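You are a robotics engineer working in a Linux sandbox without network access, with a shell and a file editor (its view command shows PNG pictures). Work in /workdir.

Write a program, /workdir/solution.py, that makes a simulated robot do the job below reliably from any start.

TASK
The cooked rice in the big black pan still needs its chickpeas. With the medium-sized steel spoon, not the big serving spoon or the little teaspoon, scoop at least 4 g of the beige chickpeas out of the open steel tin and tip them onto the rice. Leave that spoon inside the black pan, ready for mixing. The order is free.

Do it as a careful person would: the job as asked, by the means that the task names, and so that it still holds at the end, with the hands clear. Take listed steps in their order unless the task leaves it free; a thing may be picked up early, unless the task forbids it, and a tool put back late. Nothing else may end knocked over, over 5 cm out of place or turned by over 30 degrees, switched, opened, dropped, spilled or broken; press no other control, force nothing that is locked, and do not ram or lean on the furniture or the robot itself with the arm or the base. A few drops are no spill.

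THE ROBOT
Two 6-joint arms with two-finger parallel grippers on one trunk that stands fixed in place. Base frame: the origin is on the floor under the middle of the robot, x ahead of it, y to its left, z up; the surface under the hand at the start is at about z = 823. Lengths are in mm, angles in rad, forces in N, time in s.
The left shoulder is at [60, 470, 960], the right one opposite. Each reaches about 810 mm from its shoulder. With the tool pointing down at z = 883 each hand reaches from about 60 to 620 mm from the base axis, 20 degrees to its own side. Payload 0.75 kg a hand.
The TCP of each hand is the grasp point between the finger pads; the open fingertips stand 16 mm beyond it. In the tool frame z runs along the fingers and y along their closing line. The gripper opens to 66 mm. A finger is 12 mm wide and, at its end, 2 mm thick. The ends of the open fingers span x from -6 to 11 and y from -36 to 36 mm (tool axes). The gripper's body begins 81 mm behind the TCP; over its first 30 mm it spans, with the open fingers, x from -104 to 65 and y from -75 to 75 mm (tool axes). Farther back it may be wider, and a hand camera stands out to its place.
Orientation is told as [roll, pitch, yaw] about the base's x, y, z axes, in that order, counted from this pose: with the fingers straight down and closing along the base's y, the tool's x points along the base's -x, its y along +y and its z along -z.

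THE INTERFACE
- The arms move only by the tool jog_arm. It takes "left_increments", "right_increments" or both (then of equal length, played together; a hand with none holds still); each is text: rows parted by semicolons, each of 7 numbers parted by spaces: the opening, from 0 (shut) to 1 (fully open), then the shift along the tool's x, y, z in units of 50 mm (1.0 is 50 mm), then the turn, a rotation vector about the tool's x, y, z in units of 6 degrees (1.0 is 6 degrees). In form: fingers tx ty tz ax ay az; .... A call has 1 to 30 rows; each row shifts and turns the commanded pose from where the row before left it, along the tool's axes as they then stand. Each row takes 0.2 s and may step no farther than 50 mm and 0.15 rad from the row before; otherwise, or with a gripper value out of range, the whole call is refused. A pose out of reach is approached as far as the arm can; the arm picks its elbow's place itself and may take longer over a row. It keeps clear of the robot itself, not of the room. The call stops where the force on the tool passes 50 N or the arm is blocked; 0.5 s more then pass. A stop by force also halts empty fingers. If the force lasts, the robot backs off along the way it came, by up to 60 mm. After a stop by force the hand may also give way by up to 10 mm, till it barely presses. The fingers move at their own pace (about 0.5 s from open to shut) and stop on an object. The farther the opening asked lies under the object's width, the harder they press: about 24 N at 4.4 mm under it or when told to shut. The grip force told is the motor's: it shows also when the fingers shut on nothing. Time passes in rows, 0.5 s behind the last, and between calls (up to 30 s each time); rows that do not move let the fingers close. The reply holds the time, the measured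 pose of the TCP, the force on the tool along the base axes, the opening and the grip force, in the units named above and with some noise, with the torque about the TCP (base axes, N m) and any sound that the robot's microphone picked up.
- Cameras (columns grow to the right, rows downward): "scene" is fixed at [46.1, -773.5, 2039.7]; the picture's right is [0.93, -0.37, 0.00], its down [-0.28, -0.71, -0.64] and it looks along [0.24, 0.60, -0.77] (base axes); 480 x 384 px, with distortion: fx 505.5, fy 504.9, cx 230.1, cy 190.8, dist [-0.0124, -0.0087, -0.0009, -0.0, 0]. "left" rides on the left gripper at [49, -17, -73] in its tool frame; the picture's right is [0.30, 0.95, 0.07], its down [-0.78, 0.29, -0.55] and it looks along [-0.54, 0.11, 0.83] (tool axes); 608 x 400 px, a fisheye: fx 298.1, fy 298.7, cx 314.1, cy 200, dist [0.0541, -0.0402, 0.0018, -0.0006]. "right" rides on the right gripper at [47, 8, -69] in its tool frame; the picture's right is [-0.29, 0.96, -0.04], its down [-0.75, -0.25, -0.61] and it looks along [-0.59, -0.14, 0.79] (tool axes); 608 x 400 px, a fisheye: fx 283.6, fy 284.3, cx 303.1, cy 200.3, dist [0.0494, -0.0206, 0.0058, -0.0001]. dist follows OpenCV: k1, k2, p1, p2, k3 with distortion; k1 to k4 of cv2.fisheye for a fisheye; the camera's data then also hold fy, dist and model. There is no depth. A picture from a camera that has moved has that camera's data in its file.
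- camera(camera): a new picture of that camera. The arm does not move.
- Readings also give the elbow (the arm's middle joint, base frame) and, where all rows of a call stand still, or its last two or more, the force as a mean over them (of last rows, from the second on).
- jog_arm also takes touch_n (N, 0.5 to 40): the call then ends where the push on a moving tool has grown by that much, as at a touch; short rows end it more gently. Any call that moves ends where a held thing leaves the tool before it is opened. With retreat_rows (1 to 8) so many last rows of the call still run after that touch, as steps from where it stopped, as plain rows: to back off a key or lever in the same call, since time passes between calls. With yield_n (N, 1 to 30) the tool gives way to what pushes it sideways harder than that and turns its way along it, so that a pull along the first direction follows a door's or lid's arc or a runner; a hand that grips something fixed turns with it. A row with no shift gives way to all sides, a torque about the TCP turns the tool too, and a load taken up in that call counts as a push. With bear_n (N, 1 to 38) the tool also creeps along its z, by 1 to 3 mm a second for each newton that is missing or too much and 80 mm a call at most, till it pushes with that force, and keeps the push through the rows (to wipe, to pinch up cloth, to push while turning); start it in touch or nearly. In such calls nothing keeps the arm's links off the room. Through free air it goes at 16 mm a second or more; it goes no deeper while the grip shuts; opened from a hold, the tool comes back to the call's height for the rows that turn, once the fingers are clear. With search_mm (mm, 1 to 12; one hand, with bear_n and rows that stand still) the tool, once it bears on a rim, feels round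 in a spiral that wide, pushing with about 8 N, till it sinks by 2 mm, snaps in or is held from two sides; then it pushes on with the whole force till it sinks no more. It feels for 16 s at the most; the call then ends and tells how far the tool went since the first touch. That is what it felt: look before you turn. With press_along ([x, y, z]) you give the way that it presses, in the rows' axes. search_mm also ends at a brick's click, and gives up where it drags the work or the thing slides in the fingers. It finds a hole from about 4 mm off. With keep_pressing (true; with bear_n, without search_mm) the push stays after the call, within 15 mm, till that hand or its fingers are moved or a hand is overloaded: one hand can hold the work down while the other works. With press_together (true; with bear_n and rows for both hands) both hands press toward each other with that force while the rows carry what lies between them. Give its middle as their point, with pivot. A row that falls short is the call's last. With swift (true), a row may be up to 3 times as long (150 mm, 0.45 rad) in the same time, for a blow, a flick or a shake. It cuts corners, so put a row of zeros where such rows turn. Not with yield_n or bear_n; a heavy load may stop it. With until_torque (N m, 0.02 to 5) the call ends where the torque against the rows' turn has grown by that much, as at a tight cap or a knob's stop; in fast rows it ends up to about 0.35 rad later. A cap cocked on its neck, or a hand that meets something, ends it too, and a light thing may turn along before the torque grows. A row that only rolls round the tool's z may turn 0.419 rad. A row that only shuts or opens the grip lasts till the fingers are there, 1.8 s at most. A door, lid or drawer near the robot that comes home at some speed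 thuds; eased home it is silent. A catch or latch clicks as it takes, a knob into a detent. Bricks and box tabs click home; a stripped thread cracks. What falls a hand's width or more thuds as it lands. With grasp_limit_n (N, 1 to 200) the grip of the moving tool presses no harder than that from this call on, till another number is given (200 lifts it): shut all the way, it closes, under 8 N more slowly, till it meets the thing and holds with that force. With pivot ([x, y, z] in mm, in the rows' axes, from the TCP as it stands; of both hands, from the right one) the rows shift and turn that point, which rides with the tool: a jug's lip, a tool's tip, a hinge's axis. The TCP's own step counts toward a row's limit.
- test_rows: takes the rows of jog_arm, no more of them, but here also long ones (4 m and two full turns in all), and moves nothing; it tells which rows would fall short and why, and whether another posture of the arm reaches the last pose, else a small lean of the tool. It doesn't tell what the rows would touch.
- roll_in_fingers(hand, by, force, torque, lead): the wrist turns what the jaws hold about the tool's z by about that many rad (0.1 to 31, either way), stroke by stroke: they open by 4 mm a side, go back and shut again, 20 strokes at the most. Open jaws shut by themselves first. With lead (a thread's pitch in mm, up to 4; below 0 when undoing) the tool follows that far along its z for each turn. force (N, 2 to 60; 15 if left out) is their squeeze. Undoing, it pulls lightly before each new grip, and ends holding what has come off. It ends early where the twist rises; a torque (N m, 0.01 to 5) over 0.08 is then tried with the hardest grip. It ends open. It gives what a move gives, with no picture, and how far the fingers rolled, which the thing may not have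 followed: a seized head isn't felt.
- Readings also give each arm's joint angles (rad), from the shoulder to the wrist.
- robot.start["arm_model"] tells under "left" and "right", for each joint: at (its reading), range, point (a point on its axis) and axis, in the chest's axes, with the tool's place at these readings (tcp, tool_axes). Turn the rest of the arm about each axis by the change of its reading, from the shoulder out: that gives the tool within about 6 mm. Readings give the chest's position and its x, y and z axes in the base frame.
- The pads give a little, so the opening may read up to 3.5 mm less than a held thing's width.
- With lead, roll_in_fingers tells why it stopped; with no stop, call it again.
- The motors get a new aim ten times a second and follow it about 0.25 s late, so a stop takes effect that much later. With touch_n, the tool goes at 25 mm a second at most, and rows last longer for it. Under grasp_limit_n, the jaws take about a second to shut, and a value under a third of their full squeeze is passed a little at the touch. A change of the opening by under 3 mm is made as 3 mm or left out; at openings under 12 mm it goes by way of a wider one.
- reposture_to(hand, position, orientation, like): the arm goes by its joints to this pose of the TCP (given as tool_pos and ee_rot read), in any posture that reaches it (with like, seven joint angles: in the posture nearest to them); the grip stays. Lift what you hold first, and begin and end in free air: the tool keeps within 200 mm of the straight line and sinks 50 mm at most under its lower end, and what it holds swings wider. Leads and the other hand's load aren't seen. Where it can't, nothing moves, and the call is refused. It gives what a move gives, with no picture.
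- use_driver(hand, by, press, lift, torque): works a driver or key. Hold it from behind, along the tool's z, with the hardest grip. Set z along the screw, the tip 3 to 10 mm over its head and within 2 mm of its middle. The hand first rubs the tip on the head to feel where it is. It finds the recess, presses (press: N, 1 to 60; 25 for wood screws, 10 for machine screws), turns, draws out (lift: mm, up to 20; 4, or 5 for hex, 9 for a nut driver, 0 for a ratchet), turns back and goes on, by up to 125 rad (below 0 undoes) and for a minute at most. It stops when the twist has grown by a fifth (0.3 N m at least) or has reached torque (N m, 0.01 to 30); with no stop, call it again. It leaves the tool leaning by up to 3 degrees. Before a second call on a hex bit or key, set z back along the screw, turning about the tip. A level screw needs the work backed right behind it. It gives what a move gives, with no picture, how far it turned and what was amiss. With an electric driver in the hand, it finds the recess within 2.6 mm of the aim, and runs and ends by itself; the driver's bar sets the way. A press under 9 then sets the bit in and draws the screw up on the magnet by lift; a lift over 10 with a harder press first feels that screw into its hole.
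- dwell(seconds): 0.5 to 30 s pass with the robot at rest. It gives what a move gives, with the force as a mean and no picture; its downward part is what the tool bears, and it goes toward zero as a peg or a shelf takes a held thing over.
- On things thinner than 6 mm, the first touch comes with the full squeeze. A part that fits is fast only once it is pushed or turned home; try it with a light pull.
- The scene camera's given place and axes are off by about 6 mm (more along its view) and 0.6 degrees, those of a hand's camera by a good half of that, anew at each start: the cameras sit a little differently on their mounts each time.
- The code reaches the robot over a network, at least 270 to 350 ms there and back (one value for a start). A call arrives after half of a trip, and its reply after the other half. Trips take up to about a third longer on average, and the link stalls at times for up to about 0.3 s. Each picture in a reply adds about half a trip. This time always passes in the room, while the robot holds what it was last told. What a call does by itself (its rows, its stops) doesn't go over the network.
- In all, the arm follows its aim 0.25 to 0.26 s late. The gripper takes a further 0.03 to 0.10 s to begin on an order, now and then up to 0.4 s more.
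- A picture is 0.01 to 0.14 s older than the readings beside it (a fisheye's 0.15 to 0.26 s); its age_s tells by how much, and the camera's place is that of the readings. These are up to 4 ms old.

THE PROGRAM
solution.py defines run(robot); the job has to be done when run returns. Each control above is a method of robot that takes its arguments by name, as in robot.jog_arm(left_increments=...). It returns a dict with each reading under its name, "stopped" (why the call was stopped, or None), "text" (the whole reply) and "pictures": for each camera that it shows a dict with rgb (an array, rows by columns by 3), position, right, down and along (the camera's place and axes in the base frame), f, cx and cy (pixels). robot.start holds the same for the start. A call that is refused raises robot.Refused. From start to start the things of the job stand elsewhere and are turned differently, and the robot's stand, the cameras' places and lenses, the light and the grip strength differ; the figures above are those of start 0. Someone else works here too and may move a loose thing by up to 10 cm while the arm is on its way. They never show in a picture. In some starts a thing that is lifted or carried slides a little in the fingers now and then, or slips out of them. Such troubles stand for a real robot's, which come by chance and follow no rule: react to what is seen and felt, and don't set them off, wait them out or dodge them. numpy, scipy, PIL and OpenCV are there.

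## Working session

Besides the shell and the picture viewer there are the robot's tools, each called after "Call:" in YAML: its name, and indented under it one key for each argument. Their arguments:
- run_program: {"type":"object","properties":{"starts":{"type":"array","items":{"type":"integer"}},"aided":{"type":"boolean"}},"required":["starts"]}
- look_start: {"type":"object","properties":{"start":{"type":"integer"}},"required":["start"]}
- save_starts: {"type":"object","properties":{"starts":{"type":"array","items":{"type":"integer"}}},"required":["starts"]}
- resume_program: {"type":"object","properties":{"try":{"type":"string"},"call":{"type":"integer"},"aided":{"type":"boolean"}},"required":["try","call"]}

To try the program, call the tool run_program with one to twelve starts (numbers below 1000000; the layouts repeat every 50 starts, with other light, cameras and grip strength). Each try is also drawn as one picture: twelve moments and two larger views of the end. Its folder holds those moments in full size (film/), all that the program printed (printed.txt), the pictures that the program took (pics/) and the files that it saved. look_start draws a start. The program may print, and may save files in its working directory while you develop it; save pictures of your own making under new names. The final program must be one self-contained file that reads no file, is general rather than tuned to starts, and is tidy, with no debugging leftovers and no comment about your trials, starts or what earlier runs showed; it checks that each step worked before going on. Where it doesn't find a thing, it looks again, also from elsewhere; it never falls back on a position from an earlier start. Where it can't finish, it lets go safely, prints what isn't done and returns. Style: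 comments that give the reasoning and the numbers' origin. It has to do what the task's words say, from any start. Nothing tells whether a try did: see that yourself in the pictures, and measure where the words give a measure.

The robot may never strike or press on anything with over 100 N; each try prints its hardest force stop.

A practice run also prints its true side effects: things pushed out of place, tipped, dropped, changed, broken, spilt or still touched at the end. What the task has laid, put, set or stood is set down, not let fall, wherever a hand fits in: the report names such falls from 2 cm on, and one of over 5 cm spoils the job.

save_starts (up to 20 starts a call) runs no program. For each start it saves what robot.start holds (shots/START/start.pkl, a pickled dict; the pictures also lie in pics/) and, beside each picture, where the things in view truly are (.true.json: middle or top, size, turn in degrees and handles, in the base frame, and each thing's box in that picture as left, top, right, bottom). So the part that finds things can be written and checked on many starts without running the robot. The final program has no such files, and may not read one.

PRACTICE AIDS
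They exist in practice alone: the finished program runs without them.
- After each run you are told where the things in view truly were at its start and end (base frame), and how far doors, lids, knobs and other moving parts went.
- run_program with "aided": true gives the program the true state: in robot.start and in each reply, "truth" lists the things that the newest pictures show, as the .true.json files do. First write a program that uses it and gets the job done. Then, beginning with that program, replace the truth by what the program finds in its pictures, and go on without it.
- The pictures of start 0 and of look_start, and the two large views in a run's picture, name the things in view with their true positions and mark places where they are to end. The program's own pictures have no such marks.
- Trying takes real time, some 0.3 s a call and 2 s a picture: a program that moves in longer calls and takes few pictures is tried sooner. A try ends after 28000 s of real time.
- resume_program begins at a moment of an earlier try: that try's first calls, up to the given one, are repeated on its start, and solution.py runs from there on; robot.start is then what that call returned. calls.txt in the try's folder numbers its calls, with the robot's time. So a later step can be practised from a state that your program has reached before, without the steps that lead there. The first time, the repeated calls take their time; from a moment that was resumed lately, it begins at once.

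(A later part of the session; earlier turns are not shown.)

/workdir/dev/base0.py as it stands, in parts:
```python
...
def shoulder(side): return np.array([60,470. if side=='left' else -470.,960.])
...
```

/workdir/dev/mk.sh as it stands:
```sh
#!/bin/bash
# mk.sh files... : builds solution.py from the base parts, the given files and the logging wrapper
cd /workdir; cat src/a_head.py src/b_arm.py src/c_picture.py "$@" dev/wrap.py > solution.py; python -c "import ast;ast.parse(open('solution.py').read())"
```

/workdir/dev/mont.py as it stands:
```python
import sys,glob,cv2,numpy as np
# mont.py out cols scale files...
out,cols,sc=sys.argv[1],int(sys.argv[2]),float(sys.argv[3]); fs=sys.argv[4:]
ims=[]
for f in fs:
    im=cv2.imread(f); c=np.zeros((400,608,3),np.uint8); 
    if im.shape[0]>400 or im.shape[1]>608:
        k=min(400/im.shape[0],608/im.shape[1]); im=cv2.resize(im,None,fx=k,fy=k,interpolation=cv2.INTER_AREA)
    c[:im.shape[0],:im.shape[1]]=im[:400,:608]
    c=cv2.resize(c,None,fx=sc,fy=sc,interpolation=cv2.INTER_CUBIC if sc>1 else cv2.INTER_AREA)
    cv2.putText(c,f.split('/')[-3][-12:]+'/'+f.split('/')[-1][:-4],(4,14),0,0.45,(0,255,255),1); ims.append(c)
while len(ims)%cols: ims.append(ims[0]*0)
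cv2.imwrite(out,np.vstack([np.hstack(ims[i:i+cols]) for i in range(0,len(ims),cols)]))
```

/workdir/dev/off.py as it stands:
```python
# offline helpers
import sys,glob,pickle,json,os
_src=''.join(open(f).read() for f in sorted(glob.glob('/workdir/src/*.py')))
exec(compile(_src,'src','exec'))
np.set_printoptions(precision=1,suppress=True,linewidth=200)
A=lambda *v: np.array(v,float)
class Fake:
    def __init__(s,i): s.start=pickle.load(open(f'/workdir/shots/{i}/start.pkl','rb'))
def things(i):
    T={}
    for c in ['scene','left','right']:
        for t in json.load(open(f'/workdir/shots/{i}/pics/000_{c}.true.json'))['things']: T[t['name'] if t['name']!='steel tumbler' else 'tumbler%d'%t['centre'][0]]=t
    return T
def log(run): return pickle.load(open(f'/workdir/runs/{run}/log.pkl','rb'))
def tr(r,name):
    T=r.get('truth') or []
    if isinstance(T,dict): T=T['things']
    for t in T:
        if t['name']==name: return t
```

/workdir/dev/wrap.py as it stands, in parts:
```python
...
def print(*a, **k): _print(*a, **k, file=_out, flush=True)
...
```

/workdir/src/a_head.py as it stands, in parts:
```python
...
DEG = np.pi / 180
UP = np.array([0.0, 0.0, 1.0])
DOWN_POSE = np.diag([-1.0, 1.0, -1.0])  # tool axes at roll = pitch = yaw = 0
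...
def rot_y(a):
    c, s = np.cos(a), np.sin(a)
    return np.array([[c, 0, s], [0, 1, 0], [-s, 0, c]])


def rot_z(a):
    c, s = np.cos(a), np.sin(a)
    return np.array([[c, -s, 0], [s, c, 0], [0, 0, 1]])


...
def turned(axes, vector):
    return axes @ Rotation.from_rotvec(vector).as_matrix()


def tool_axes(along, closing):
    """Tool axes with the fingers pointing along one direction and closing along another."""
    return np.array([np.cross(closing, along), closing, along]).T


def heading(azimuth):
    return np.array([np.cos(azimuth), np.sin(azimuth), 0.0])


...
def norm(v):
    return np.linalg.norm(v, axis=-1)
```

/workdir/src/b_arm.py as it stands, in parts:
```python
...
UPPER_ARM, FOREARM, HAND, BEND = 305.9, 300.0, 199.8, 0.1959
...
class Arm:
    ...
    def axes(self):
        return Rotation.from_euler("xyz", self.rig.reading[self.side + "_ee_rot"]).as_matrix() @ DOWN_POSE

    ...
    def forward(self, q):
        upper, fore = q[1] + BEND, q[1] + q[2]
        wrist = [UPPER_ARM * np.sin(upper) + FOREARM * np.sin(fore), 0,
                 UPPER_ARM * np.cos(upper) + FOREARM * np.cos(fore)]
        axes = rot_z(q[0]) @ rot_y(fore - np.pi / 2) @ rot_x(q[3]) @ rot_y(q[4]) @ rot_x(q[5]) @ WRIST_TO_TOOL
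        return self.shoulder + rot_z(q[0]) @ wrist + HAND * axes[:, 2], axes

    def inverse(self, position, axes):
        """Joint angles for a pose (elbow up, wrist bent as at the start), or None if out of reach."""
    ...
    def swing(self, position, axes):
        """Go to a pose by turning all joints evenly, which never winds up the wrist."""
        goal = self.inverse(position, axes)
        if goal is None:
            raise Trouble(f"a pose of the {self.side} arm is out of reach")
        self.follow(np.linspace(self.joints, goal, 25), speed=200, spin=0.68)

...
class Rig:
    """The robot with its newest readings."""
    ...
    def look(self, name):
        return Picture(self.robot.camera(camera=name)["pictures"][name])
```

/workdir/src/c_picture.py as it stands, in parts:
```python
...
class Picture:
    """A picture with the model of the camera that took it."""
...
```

```bash
cd /workdir && python dev/mont.py /tmp/m.png 3 0.9 $(ls runs/013_start10/pics/*.png | tail -n 6) $(ls runs/013_start19/pics/*.png | tail -n 6)
```

```text
(no output)
```

View /tmp/m.png

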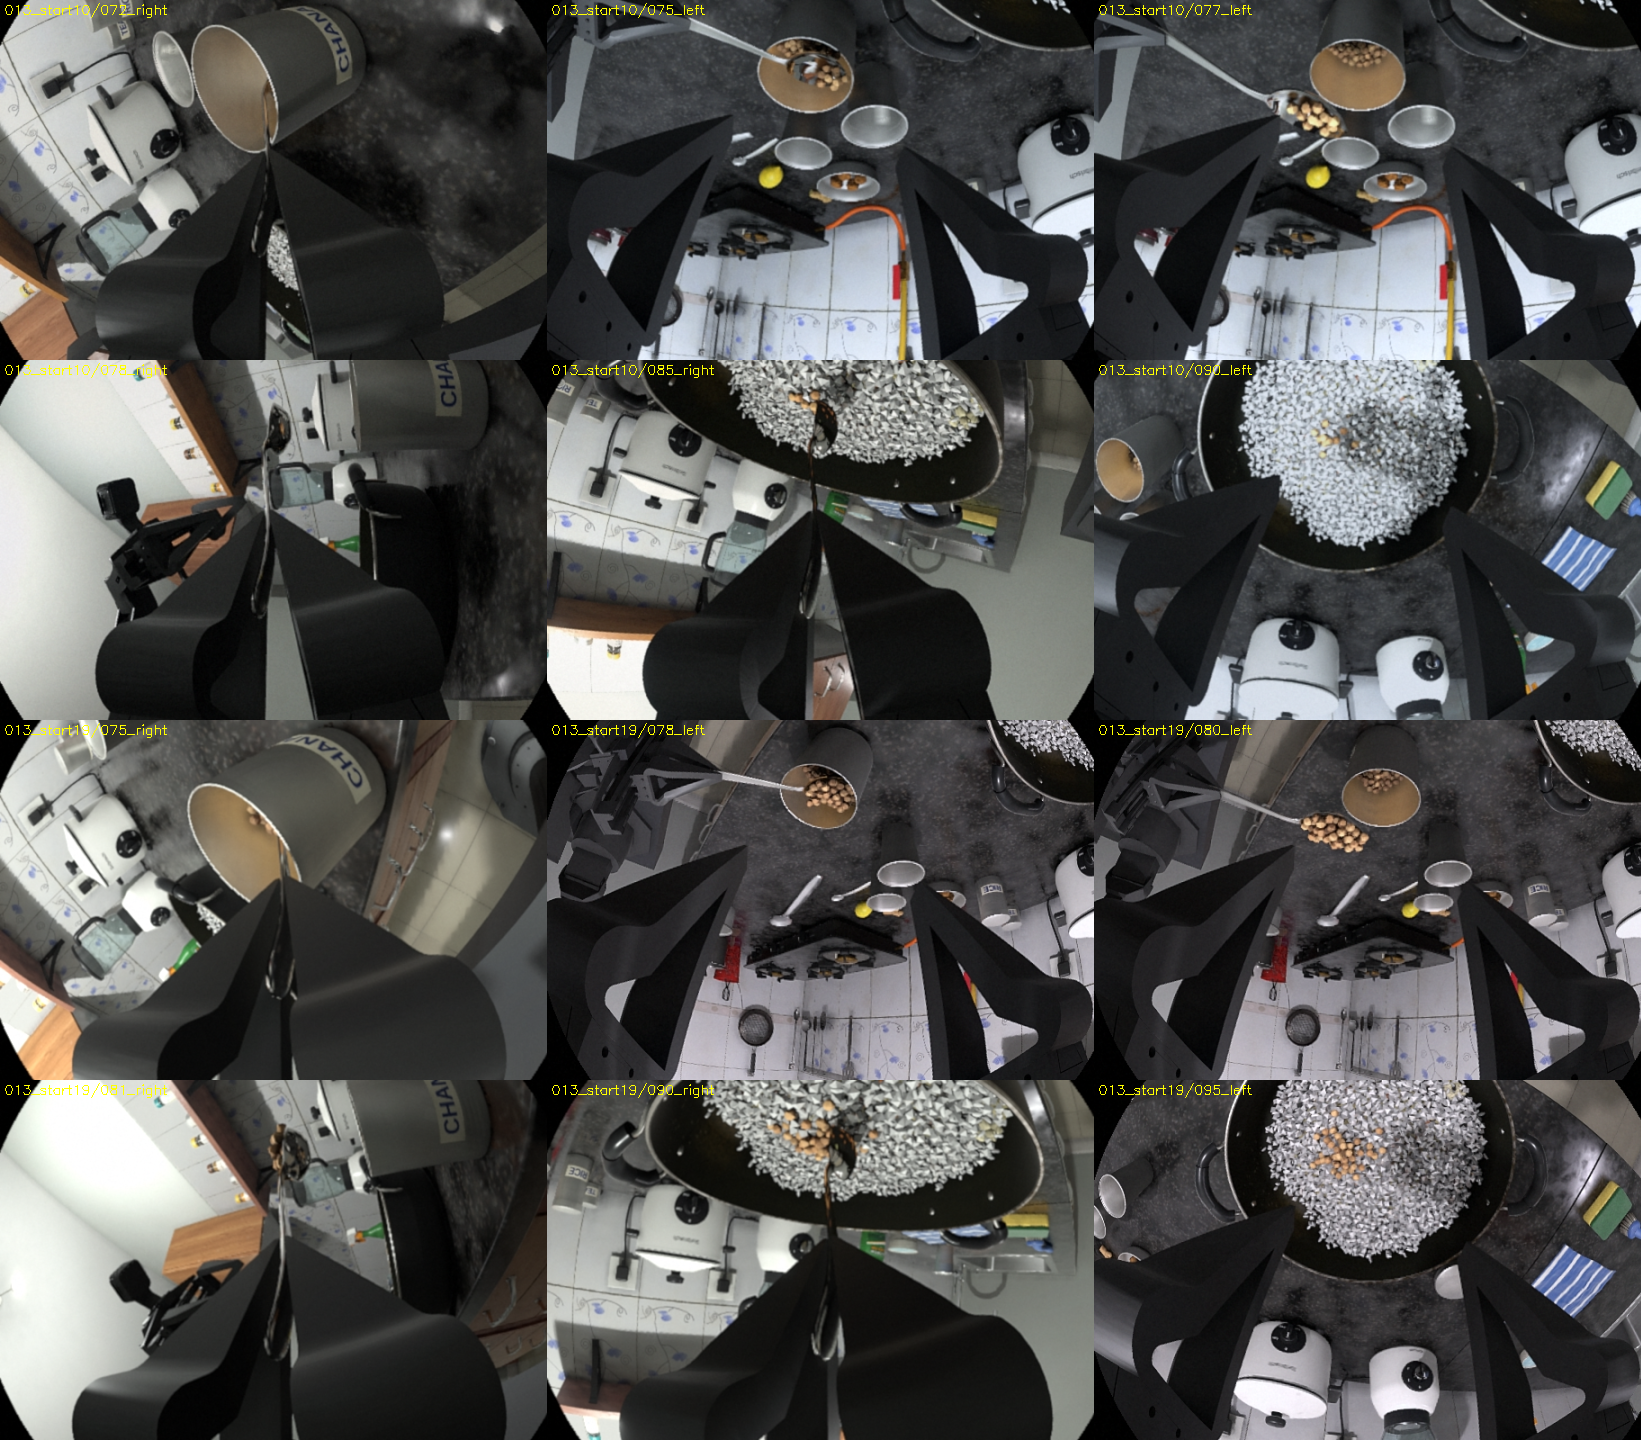

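```bash
cd /workdir && cat > dev/cal1.py <<'EOF'
exec(open('/workdir/dev/off.py').read())
import time,itertools
np.set_printoptions(precision=2)
rig=Rig(Fake(0))
def rays(P,uv):
    m=(uv-P.centre)/P.focal; rd=norm(m)+1e-9; t=rd.copy()
    for _ in range(10): t=rd/np.polyval([*P.dist[3::-1],1],np.minimum(t*t,1.7))
    return np.c_[m*(np.sin(t)/rd)[:,None],np.cos(t)]@P.axes.T
sift=cv2.SIFT_create(1500,contrastThreshold=0.02)
for run in sys.argv[1:]:
    V=[]
    for e in log(run):
        if e['kind'] in('camera','start'):
            for side in ('left','right'):
                if side in e['r']['pictures']:
                    rig.reading=e.get('reading',e['r']); arm=getattr(rig,side); P=Picture(e['r']['pictures'][side])
                    k,d=sift.detectAndCompute((255*(P.gray/255)**0.6).astype(np.uint8),None); uv=np.array([p.pt for p in k])
                    V.append(dict(arm=arm,q=arm.joints,o=(P.position-arm.position)@arm.axes,r=rays(P,uv)@arm.axes,uv=uv,d=d,n=e['n']))
    def world(v,x):
        x=x[:12] if v['arm'].side=='right' else x[12:]
        p,R=v['arm'].forward(v['q']+x[:6]*DEG); return p+R@(v['o']+x[6:9]),turned(R,x[9:12]*DEG)
    def err(x,M):
        W=[world(v,x) for v in V]; o=[]
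        for i,j,a,b in M:
            ra=V[i]['r'][a]@W[i][1].T; rb=V[j]['r'][b]@W[j][1].T; t=W[j][0]-W[i][0]
            na=np.cross(t,ra); nb=np.cross(t,rb); o.append((na*rb).sum(1)/np.sqrt((na**2).sum(1)+(nb**2).sum(1))*290)
        return o
    t0=time.time(); M=[]; bf=cv2.BFMatcher(); x=np.zeros(24)
    for i,j in itertools.combinations(range(len(V)),2):
        if norm(world(V[i],x)[0]-world(V[j],x)[0])<30: continue
        m=np.array([(a.queryIdx,a.trainIdx) for a,b in bf.knnMatch(V[i]['d'],V[j]['d'],k=2) if a.distance<0.7*b.distance]).reshape(-1,2).astype(int)
        m=m[norm(V[i]['uv'][m[:,0]]-V[j]['uv'][m[:,1]])>5]
        if len(m): M.append((i,j,*m.T))
    t1=time.time()
    prior=np.tile([2,2,2,4,3,4,3,3,3,.4,.4,.4],2)
    for gate,sc in ((30,4),(8,1.5),(2,0.5)):
        M2=[(i,j,a[abs(e)<gate],b[abs(e)<gate]) for (i,j,a,b),e in zip(M,err(x,M)) if (abs(e)<gate).sum()>=8]
        def res(x):
            e=np.concatenate(err(x,M2))/sc; return np.r_[np.sign(e)*np.sqrt(np.log1p(e*e)),x/prior]
        s=optimize.least_squares(res,x,max_nfev=15); x=s.x
    e=np.concatenate(err(x,M2)); sd=np.sqrt(np.diag(np.linalg.inv(s.jac.T@s.jac)))
    print(run,len(V),'views',len(M2),'pairs',len(e),'med',np.median(abs(e)),'cross',sum(len(a) for i,j,a,b in M2 if V[i]['arm']!=V[j]['arm']),'t',t1-t0,time.time()-t1)
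    print(' R',x[:12],'\n  ',sd[:12]); print(' L',x[12:],'\n  ',sd[12:])
EOF
python dev/cal1.py 013_start10 013_start19 013_start1
```

```text
013_start10 21 views 71 pairs 2526 med 0.25632825238806856 cross 126 t 2.8550260066986084 5.195774078369141
 R [ 1.22 -0.58  0.67 -3.08  0.2   2.54  4.04 -2.96 -1.56  0.05  0.02 -0.  ] 
   [0.11 0.09 0.07 0.01 0.02 0.39 0.17 0.42 0.2  0.02 0.03 0.39]
 L [-0.6   0.4  -0.93  1.05  1.72 -1.69  5.02  7.21 -2.07  0.16 -0.51 -0.14] 
   [0.06 0.27 0.3  0.08 0.11 0.41 0.89 0.99 0.71 0.09 0.1  0.4 ]
013_start19 21 views 47 pairs 1816 med 0.32590298152740477 cross 43 t 2.2116732597351074 3.908778667449951
 R [-0.9  -0.52  0.01  3.1  -0.75  1.36 -2.33 -1.52  7.9  -0.19 -0.01  0.16] 
   [0.11 0.11 0.08 0.01 0.03 0.4  0.19 0.37 0.42 0.02 0.02 0.39]
 L [-0.29  0.19 -0.54  1.35 -0.21  0.32  2.29 -0.61 -1.76  0.26 -0.01  0.  ] 
   [0.05 0.17 0.26 0.08 0.07 0.4  0.37 0.51 0.65 0.04 0.06 0.39]
013_start1 21 views 50 pairs 1384 med 0.3409978944305019 cross 106 t 2.487199544906616 4.058470964431763
 R [-0.55 -0.89  1.06  3.31  0.5   2.55  0.82 -2.46  0.96 -0.1  -0.24  0.08] 
   [0.07 0.21 0.18 0.02 0.05 0.4  0.42 0.47 0.5  0.03 0.03 0.4 ]
 L [ -1.39  -2.71   1.84   1.66   3.88   2.52 -11.48   0.01   4.96  -0.66   0.29   0.07] 
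   [0.07 0.13 0.18 0.08 0.1  0.4  0.39 0.4  0.44 0.08 0.08 0.4 ]
```

```bash
cd /workdir && cat > dev/gen_views.py <<'EOF'
exec(open('/workdir/dev/off.py').read())
rig=Rig(Fake(0)); rng=np.random.default_rng(1)
PTS=A([0,0,16],[0,36,16],[0,-36,16],[0,78,-80],[0,-78,-80],[70,0,-70],[-115,30,-110],[-115,-30,-110],[0,0,-220])
def pose(x,y,z,az,lean,roll): return A(x,y,z),rot_z(az*DEG)@rot_y(-lean*DEG)@DOWN_POSE@rot_z(roll*DEG)
def ok(arm,q):
    p,R=arm.forward(q); P=p+PTS@R.T; return P[:,2].min()>975 and P[:,0].max()<570 and P[:,0].min()>60
out={}
for arm,sg in ((rig.right,1),(rig.left,-1)):
    C=[]
    while len(C)<20:
        v=[int(10*rng.integers(24,46)),int(10*rng.integers(-36,5)) if sg>0 else int(10*rng.integers(-18,30)),int(10*rng.integers(102,117)),int(sg*10*rng.integers(-3,10)),int(10*rng.integers(0,9)),int(30*rng.integers(-5,6))]
        if v[4]>60 and abs(v[5])<50: continue
        q=arm.inverse(*pose(*v))
        if q is not None and ok(arm,q) and q[4]>0.5 and abs(q[5])<2.7 and abs(q[3])<2.4: C.append((v,q))
    cur=arm.inverse(A(230,-470*sg,1120),DOWN_POSE); O=[]
    while C:
        C.sort(key=lambda c: np.abs(c[1]-cur).sum()+100*(not all(ok(arm,q) for q in np.linspace(cur,c[1],20))))
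        v,q=C.pop(0)
        if all(ok(arm,k) for k in np.linspace(cur,q,20)): O.append(v); cur=q
    out[arm.side]=O; print(arm.side,len(O),all(ok(arm,k) for k in np.linspace(cur,arm.inverse(A(230,-470*sg,1120),DOWN_POSE),20)))
open('dev/e8.py','w').write(f'''A=lambda *v: np.array(v,float)
VIEWS={out}
def run(robot):
    rig=Rig(robot)
    for a in (rig.left,rig.right): a.swing(A(230,a.shoulder[1],1120),DOWN_POSE)
    rig.look('scene')
    for a in (rig.left,rig.right):
        for x,y,z,az,lean,roll in VIEWS[a.side]:
            a.swing(A(x,y,z),rot_z(az*DEG)@rot_y(-lean*DEG)@DOWN_POSE@rot_z(roll*DEG)); rig.look(a.side)
        a.swing(A(230,a.shoulder[1],1120),DOWN_POSE)
''')
EOF
python dev/gen_views.py; dev/mk.sh dev/e8.py
```

```text
right 19 True
left 20 True
```

Call:
run_program:
  starts: [1,5,13]
  aided: true

```text
start 1: the program ran to its end; ended at 161 s after 84 calls; force stops 0; side effects: none; picture: runs/014_start1/film.png
truly, at the start (base frame, mm): spoon middle [291.0, -346.0, 829.0], turned 103.0 degrees; chickpea tin middle [404.0, -180.0, 871.0], turned 93.0 degrees; black cooking pan middle [442.0, 124.0, 877.0], turned -37.0 degrees; steel tumbler middle [523.0, -165.0, 867.0], turned -97.0 degrees; steel tumbler middle [516.0, -286.0, 867.0], turned -58.0 degrees
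truly, at the end (base frame, mm): spoon middle [291.0, -346.0, 829.0], turned 103.0 degrees; chickpea tin middle [404.0, -180.0, 871.0], turned 93.0 degrees; black cooking pan middle [442.0, 124.0, 877.0], turned -37.0 degrees; chickpea tin lid middle [492.0, 388.0, 828.0], turned -140.0 degrees; steel rice spoon middle [519.0, -533.0, 832.0], turned -89.0 degrees; steel tumbler middle [516.0, -286.0, 867.0], turned -58.0 degrees
truly, parts that move: rice cooker heat dial turns from 210 (shut) to 0 (open) degrees: 210 at the start, 210 to 210 on the way, 210 at the end; blender speed dial turns from 0 (shut) to 120 (open) degrees: 0 at the start, 0 to 0 on the way, 0 at the end

start 5: the program ran to its end; ended at 164 s after 84 calls; force stops 0; side effects: none; picture: runs/014_start5/film.png
truly, at the start (base frame, mm): spoon middle [515.0, -178.0, 819.0], turned -148.0 degrees; chickpea tin middle [506.0, -10.0, 861.0], turned 44.0 degrees; black cooking pan middle [585.0, 238.0, 867.0], turned -169.0 degrees
truly, at the end (base frame, mm): spoon middle [515.0, -178.0, 819.0], turned -148.0 degrees; chickpea tin middle [506.0, -10.0, 861.0], turned 44.0 degrees; black cooking pan middle [585.0, 238.0, 867.0], turned -169.0 degrees; tea pan middle [492.0, -713.0, 860.0], turned -93.0 degrees

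start 13: the program ran to its end; ended at 157 s after 84 calls; force stops 0; side effects: none; picture: runs/014_start13/film.png
truly, at the start (base frame, mm): spoon middle [389.0, -185.0, 823.0], turned -90.0 degrees; chickpea tin middle [262.0, -85.0, 864.0], turned -140.0 degrees; black cooking pan middle [471.0, 210.0, 871.0], turned -22.0 degrees; steel tumbler middle [478.0, -141.0, 860.0], turned -71.0 degrees; steel tumbler middle [586.0, -188.0, 860.0], turned -135.0 degrees
truly, at the end (base frame, mm): spoon middle [389.0, -185.0, 823.0], turned -90.0 degrees; chickpea tin middle [262.0, -85.0, 864.0], turned -140.0 degrees; black cooking pan middle [471.0, 210.0, 871.0], turned -22.0 degrees; sponge middle [326.0, 671.0, 830.0]; tea pan middle [363.0, -754.0, 863.0], turned -94.0 degrees; steel rice spoon middle [505.0, -457.0, 826.0], turned -91.0 degrees; chickpea tin lid middle [558.0, 521.0, 822.0], turned -102.0 degrees
truly, parts that move: rice cooker heat dial turns from 210 (shut) to 0 (open) degrees: 210 at the start, 210 to 210 on the way, 210 at the end; blender speed dial turns from 0 (shut) to 120 (open) degrees: 0 at the start, 0 to 0 on the way, 0 at the end; large burner knob turns from 0 (shut) to 180 (open) degrees: 0 at the start, 0 to 0 on the way, 0 at the end
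```

```bash
cd /workdir && cat > dev/cal2.py <<'EOF'
exec(open('/workdir/dev/off.py').read())
import time,itertools
np.set_printoptions(precision=2)
rig=Rig(Fake(0))
def rays(P,uv):
    m=(uv-P.centre)/P.focal; rd=norm(m)+1e-9; t=rd.copy()
    for _ in range(10): t=rd/np.polyval([*P.dist[3::-1],1],np.minimum(t*t,1.7))
    return np.c_[m*(np.sin(t)/rd)[:,None],np.cos(t)]@P.axes.T
sift=cv2.SIFT_create(1500,3,0.02,10,1.6,True)
def load(run):
    V=[]; way={}
    for e in log(run):
        if e['kind']=='jog_arm': way[e['side']]=e['way']
        if e['kind'] in('camera',):
            for side in ('left','right'):
                if side in e['r']['pictures']:
                    rig.reading=e.get('reading',e['r']); arm=getattr(rig,side); P=Picture(e['r']['pictures'][side])
                    k,d=sift.detectAndCompute((255*(P.gray/255)**0.6).astype(np.uint8),None); uv=np.array([p.pt for p in k])
                    q=arm.joints; p,ax=arm.forward(q); G=np.zeros(6)
                    def U(q):
                        p,ax=arm.forward(q); return 1.0*(p-120*ax[:,2])[2]+0.5*(p-200*ax[:,2])[2]+1.0*UPPER_ARM*np.cos(q[1]+BEND)
                    G=np.array([-(U(q+1e-4*d_)-U(q))/1e-4 for d_ in np.eye(6)])/100
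                    V.append(dict(arm=arm,q=q,o=(P.position-arm.position)@arm.axes,r=rays(P,uv)@arm.axes,uv=uv,d=d,n=e['n'],way=way[side],G=G,P=P,e=e,ax=arm.axes.T@P.axes))
    M=[]; bf=cv2.BFMatcher()
    for i,j in itertools.combinations(range(len(V)),2):
        m=np.array([(a.queryIdx,a.trainIdx) for a,b in bf.knnMatch(V[i]['d'],V[j]['d'],k=2) if a.distance<0.7*b.distance]).reshape(-1,2).astype(int)
        m=m[norm(V[i]['uv'][m[:,0]]-V[j]['uv'][m[:,1]])>5]
        if len(m)>=8: M.append((i,j,*m.T))
    return V,M
N=24
def world(v,x):
    x=x[:N] if v['arm'].side=='right' else x[N:]
    p,R=v['arm'].forward(v['q']+(x[:6]+x[12:18]*v['G']+x[18:24]*v['way'])*DEG); return p+R@(v['o']+x[6:9]),turned(R,x[9:12]*DEG),p,R
def err(x,V,M):
    W=[world(v,x) for v in V]; o=[]
    for i,j,a,b in M:
        ra=V[i]['r'][a]@W[i][1].T; rb=V[j]['r'][b]@W[j][1].T; t=W[j][0]-W[i][0]; T=A([0,-t[2],t[1]],[t[2],0,-t[0]],[-t[1],t[0],0]).T
        na=ra@T; nb=rb@T; o.append((na*rb).sum(1)/np.sqrt((na**2).sum(1)+(nb**2).sum(1))*290)
    return o
def fit(V,M,prior):
    prior=np.tile(prior,2); on=prior>0; y=np.zeros(on.sum())
    def full(y): x=np.zeros(2*N); x[on]=y*prior[on]; return x
    for gate,sc in ((30,4),(8,1.5),(2,0.4)):
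        M2=[(i,j,a[abs(e)<gate],b[abs(e)<gate]) for (i,j,a,b),e in zip(M,err(full(y),V,M)) if (abs(e)<gate).sum()>=8]
        def res(y):
            e=np.concatenate(err(full(y),V,M2))/sc; return np.r_[np.sign(e)*np.sqrt(np.log1p(e*e)),y]
        s=optimize.least_squares(res,y,max_nfev=10); y=s.x
    x=full(y); e=np.concatenate(err(x,V,M2)); sd=full(np.sqrt(np.diag(np.linalg.inv(s.jac.T@s.jac))))
    return x,sd,e,M2
if __name__=='__main__':
  for run in sys.argv[1:]:
    V,M=load(run); base=[2,2,2,4,3,4,3,3,3,.4,.4,.4]
    for name,pr in (('offs',base+[0]*12),('grav',base+[0,.5,.5,1,1,0]+[0]*6),('all',base+[0,.5,.5,1,1,0]+[.3]*6)):
        x,sd,e,M2=fit(V,M,np.array(pr,float))
        print(run,name,len(M2),'pairs',len(e),'med %.3f'%np.median(abs(e)),'cross',sum(len(a) for i,j,a,b in M2 if V[i]['arm']!=V[j]['arm']))
        k=np.array(pr)>0; print(' R',x[:N][k]); print(' L',x[N:][k])
EOF
time python dev/cal2.py 014_start1 014_start5 014_start13
```

```text
014_start1 offs 272 pairs 8109 med 0.379 cross 1376
 R [-0.61 -0.46  0.28  3.33  0.62  2.4  -0.56 -2.01  3.22 -0.19 -0.22  0.29]
 L [-0.75  0.23 -0.32  3.27  3.93  3.17 -4.07  0.99  0.88  0.11 -0.28  0.16]
014_start1 grav 273 pairs 8132 med 0.366 cross 1385
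 R [-0.63 -0.62  1.    3.34  0.59  2.44 -0.87 -2.06  2.23 -0.19 -0.19  0.27  0.01 -0.13 -0.15  0.1 ]
 L [-0.8  -0.03 -0.86  3.3   3.89  3.12 -4.    1.03  2.15  0.11 -0.3   0.19  0.01  0.13  0.27  0.02]
014_start1 all 273 pairs 8136 med 0.331 cross 1377
 R [-0.62 -0.76  1.31  3.32  0.62  2.53 -0.92 -1.97  1.86 -0.14 -0.18  0.11  0.03 -0.19 -0.17  0.14 -0.01 -0.05 -0.01  0.   -0.05 -0.05]
 L [-0.83 -0.14 -1.12  3.33  3.91  3.16 -4.21  1.08  1.98  0.12 -0.29  0.17  0.01  0.19  0.22 -0.12 -0.01  0.   -0.01 -0.03  0.04 -0.07]
014_start5 offs 341 pairs 11409 med 0.328 cross 2709
 R [-0.56  0.01  0.12  0.2  -1.02 -0.95 -2.42 -5.21  3.07  0.08 -0.33 -0.32]
 L [-0.92  0.08 -0.22  1.66 -2.01 -1.08 -2.82  1.94  1.43 -0.13 -0.38 -0.1 ]
014_start5 grav 341 pairs 11412 med 0.309 cross 2709
 R [-0.5   0.19 -0.8   0.21 -0.93 -1.08 -2.4  -5.07  2.3   0.08 -0.31 -0.24 -0.01  0.15 -0.16 -0.38]
 L [-0.89 -0.19  0.57  1.65 -1.98 -1.03 -2.89  1.78  0.64 -0.14 -0.37 -0.16  0.01 -0.14 -0.06  0.08]
014_start5 all 340 pairs 11399 med 0.286 cross 2697
 R [-0.51  0.06 -0.24  0.22 -0.93 -1.08 -2.6  -4.98  2.36  0.08 -0.31 -0.21  0.    0.05 -0.12 -0.23  0.   -0.06 -0.04 -0.01  0.   -0.02]
 L [-0.94 -0.03  0.4   1.64 -1.97 -1.08 -2.82  1.82  1.06 -0.13 -0.38 -0.11 -0.   -0.12 -0.    0.13 -0.01  0.04  0.01  0.03  0.01 -0.02]
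014_start13 offs 294 pairs 8100 med 0.332 cross 1649
 R [-0.09 -0.1  -0.25 -0.6   1.89 -2.12  1.72 -1.68 -0.62 -0.27 -0.44 -0.21]
 L [ 0.34 -0.26 -0.33 -1.51  1.42  1.    2.46 -4.52 -2.75  0.17  0.11  0.14]
014_start13 grav 292 pairs 8085 med 0.312 cross 1637
 R [ 0.03 -0.26  0.05 -0.61  1.94 -2.21  2.04 -1.32 -1.43 -0.25 -0.49 -0.12  0.01 -0.06 -0.08 -0.1 ]
 L [ 0.31 -0.71  0.22 -1.56  1.44  1.06  2.03 -4.61 -4.29  0.15  0.18  0.11  0.02 -0.06 -0.28 -0.05]
014_start13 all 294 pairs 8101 med 0.261 cross 1642
 R [-0.06 -0.18  0.34 -0.6   1.95 -2.31  1.91 -1.28 -1.32 -0.27 -0.5   0.01 -0.01 -0.11 -0.01 -0.03  0.02  0.04 -0.01 -0.02  0.    0.01]
 L [ 0.28 -0.33 -0.36 -1.53  1.44  1.08  2.09 -3.74 -3.31  0.2   0.15  0.14 -0.02  0.02 -0.19  0.05 -0.02  0.04 -0.07  0.02  0.   -0.04]
real	1m43.319s
user	2m41.619s
sys	0m1.067s
```

```bash
cd /workdir && sed -i 's/o=(P.position-arm.position)@arm.axes,r=rays(P,uv)@arm.axes/o=(P.position-p)@ax,r=rays(P,uv)@ax/; s/ax=arm.axes.T@P.axes/ax=ax.T@P.axes/' dev/cal2.py && cat > dev/cal3.py <<'EOF'
__name__='x'; exec(open('/workdir/dev/cal2.py').read())
rng=np.random.default_rng(0); R,L=rig.right,rig.left
pr=np.array([1,.4,.4,3,3,3,3,3,3,.3,.3,.3]+[0]*12,float)
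W=[(R,A(380,-280,840),DOWN_POSE,16),(R,A(380,-150,1040),tool_axes(A(0,1,0),A(1,0,0)),16),(L,A(380,-150,1040),tool_axes(A(0,-1,0),A(1,0,0)),16),(R,A(380,-150,1110),DOWN_POSE,16),(R,A(300,-130,930),tool_axes(heading(.2),-UP),150)]
W=[(a,a.inverse(p,ax) if a.inverse(p,ax) is not None else a.inverse(p,ax@rot_z(np.pi)),z) for a,p,ax,z in W]
def pts(x):
    o=[]
    for a,q,z in W:
        p,ax=a.forward(q+(x[:6] if a is R else x[N:N+6])*DEG); o.append(p+z*ax[:,2])
    return np.array(o)
for run in sys.argv[1:]:
    V,M=load(run); x0,sd,e,M2=fit(V,M,pr); print(run,np.median(abs(e)),x0[:12],x0[N:N+12]); pickle.dump(x0,open(f'/tmp/x_{run}.pkl','wb'))
    for k in (5,7):
      for t in range(6):
        S=set(rng.choice(20,k,replace=False))|set(20+rng.choice(19,k,replace=False))
        x,sd,e,M2=fit(V,[m for m in M if m[0] in S and m[1] in S],pr); d=pts(x)-pts(x0)
        print(k,len(e),'abs',norm(d),'h1 %.1f h2 %.1f'%(norm(d[1]-d[2]),norm(d[3]-d[2])),'mount',norm(x[6:9]-x0[6:9]).round(1))
EOF
time python dev/cal3.py 014_start1 014_start13
```

```text
014_start1 0.3033669248806393 [-0.73 -0.47  0.29  3.33  0.61  2.46  0.03 -1.72  2.58 -0.14 -0.24  0.12] [-0.74  0.19 -0.31  3.31  3.95  3.26 -3.97  0.79  0.42  0.09 -0.21  0.19]
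5 1085 abs [2.46 3.21 1.2  2.85 2.25] h1 2.2 h2 1.7 mount 1.4
5 318 abs [1.53 2.58 6.06 2.23 2.84] h1 6.9 h2 6.2 mount 4.4
5 551 abs [3.93 3.99 0.96 4.43 6.01] h1 3.1 h2 3.5 mount 4.7
5 514 abs [1.74 1.52 1.56 1.59 2.16] h1 1.4 h2 2.1 mount 0.9
5 631 abs [1.58 1.38 2.69 1.83 1.49] h1 2.7 h2 3.6 mount 5.4
5 552 abs [2.02 2.36 5.12 2.64 1.51] h1 7.2 h2 7.6 mount 3.0
7 1120 abs [0.99 0.98 2.43 1.02 1.42] h1 2.8 h2 2.7 mount 3.2
7 811 abs [1.54 2.01 1.02 1.73 2.78] h1 1.7 h2 1.4 mount 1.3
7 1378 abs [1.77 2.53 4.27 2.43 2.23] h1 1.8 h2 1.9 mount 2.4
7 771 abs [0.9  0.83 1.22 0.98 1.18] h1 0.9 h2 1.0 mount 2.1
7 1453 abs [1.31 1.63 1.55 1.8  1.45] h1 3.2 h2 3.3 mount 2.0
7 674 abs [1.47 1.65 0.66 1.9  1.89] h1 1.0 h2 1.3 mount 0.8
014_start13 0.23180319587539933 [ 0.03 -0.22 -0.15 -0.57  1.83 -2.25  0.93 -1.67 -0.06 -0.29 -0.33 -0.01] [ 0.4  -0.28 -0.27 -1.54  1.47  1.34  2.38 -4.18 -3.8   0.2   0.19 -0.01]
5 547 abs [1.69 1.25 3.5  1.04 1.67] h1 4.1 h2 3.7 mount 0.8
5 381 abs [1.72 2.15 0.79 2.22 3.02] h1 2.5 h2 2.5 mount 1.8
5 419 abs [0.76 0.7  0.81 0.97 0.62] h1 1.4 h2 1.7 mount 2.1
5 845 abs [1.62 2.41 1.4  2.31 2.88] h1 2.3 h2 2.3 mount 2.9
5 419 abs [3.7  3.88 4.09 4.92 6.04] h1 1.2 h2 3.2 mount 1.5
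5 937 abs [1.06 1.5  0.86 1.33 1.38] h1 1.7 h2 1.4 mount 1.8
7 781 abs [0.51 0.63 1.04 0.53 0.56] h1 1.4 h2 1.4 mount 0.5
7 853 abs [0.75 0.91 0.53 0.98 0.72] h1 1.4 h2 1.4 mount 1.1
7 742 abs [1.08 1.29 1.19 1.5  1.58] h1 0.9 h2 1.1 mount 0.7
7 871 abs [1.62 2.26 1.72 2.21 2.06] h1 3.6 h2 3.6 mount 0.3
7 1475 abs [0.23 0.24 0.96 0.27 0.25] h1 1.1 h2 1.0 mount 0.5
7 1032 abs [0.53 0.39 1.01 0.39 0.48] h1 0.9 h2 0.9 mount 1.3
real	1m3.948s
user	1m59.640s
sys	0m0.831s
```

```bash
cd /workdir && cat > dev/cal4.py <<'EOF'
import sys; runs=sys.argv[1:]; sys.argv=sys.argv[:1]; exec(open('/workdir/dev/cal3.py').read())
exec(open('dev/e8.py').read().split('def run')[0])
on=np.tile(pr,2)>0; P2=np.tile(pr,2); D=[]
for run in runs:
    V,M=load(run); x0,sd,e,M2=fit(V,M,pr); e0=err(x0,V,M2); J=[[] for _ in M2]; G=[]
    for k in np.flatnonzero(on):
        x=x0.copy(); x[k]+=P2[k]*1e-3
        for j,(a,b) in enumerate(zip(err(x,V,M2),e0)): J[j].append((a-b)/1e-3/0.4)
        d=(pts(x)-pts(x0))/1e-3; G.append(np.r_[d[0]*.5,d[1]-d[2],d[3]-d[2],(d[4]-d[3]),(x-x0)[6:9]/1e-3*.7,(x-x0)[N+6:N+9]/1e-3*.3])
    D.append((V,M,x0,[(m[0],m[1],np.array(j)@np.array(j).T/(1+len(m[2])/20)) for m,j in zip(M2,J)],np.array(G).T))
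def cost(S):
    c=0
    for V,M,x0,I,G in D:
        H=np.eye(24)+sum(h for i,j,h in I if i in S and j in S); c+=np.trace(G@np.linalg.inv(H)@G.T)
    return c/len(D)
S=set(range(39)); names=VIEWS['left']+VIEWS['right']
while len(S)>14:
    S.remove(min(S,key=lambda k:cost(S-{k})))
    if len(S) in (30,20,16,14): print(len(S),cost(S)**.5)
for k in sorted(S): print(k,D[0][0][k]['arm'].side,names[k],D[0][0][k]['q'])
for V,M,x0,I,G in D:
    x,sd,e,M2=fit(V,[m for m in M if m[0] in S and m[1] in S],pr); d=pts(x)-pts(x0)
    print(len(e),'abs',norm(d),'h1 %.1f h2 %.1f'%(norm(d[1]-d[2]),norm(d[3]-d[2])),'mount',norm(x[6:9]-x0[6:9]).round(1))
ims=[cv2.resize(D[0][0][k]['P'].rgb[...,::-1],None,fx=.5,fy=.5,interpolation=cv2.INTER_AREA) for k in sorted(S)]; ims+=[ims[0]*0]
cv2.imwrite('/tmp/m.png',np.vstack([np.hstack(ims[i:i+5]) for i in (0,5,10)]))
EOF
time python dev/cal4.py 014_start1 014_start5 014_start13
```

```text
30 0.38525483200822014
20 0.5017622869521382
16 0.6213746004819917
14 0.717536431683839
6 left [280, 50, 1100, -90, 70, -60] [-0.81 -0.08  1.97 -1.4   0.73  0.62]
7 left [440, 60, 1060, -70, 80, -60] [-0.63  0.23  1.85 -1.97  0.65  1.13]
10 left [410, -10, 1140, -50, 50, -30] [-0.97  0.29  1.15  0.09  0.83 -0.65]
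12 left [240, 20, 1120, -50, 10, -120] [-1.22  0.4   0.84  0.07  1.75 -2.42]
14 left [250, 280, 1090, -20, 60, -60] [-1.39 -0.77  2.42  1.03  1.07 -2.43]
16 left [350, -40, 1040, -20, 60, 150] [-1.28  0.42  1.38  1.09  0.92  1.16]
21 right [350, -360, 1110, 0, 40, -30] [ 0.6  -0.55  2.07 -0.41  1.05  0.18]
24 right [340, -300, 1040, 10, 60, -60] [ 0.91 -0.53  2.48 -1.19  0.67  0.47]
26 right [320, -340, 1080, 50, 60, 120] [-0.02 -0.7   2.44  1.05  0.92  0.72]
29 right [330, -150, 1060, -20, 30, 30] [ 1.12  0.14  1.5  -0.54  1.46  2.05]
30 right [300, -30, 1050, 20, 50, 30] [ 1.33  0.17  1.63 -0.89  0.97  1.89]
31 right [310, 0, 1130, 20, 50, 30] [ 1.33  0.25  1.24 -0.77  1.18  1.62]
34 right [270, -80, 1130, -20, 10, -30] [ 1.15  0.35  0.86 -0.19  1.92  0.92]
35 right [240, -70, 1090, 50, 10, -30] [ 1.18  0.17  1.27 -0.05  1.54 -0.22]
1729 abs [1.7  1.66 2.05 1.62 1.65] h1 1.8 h2 2.1 mount 1.3
2451 abs [1.05 0.92 0.72 0.94 1.02] h1 0.8 h2 0.9 mount 0.7
1913 abs [0.22 0.24 0.18 0.19 0.14] h1 0.3 h2 0.3 mount 0.7[ WARN:0@54.442] global loadsave.cpp:1063 imwrite_ Unsupported depth image for selected encoder is fallbacked to CV_8U.

real	0m54.611s
user	1m35.658s
sys	0m1.236s
```

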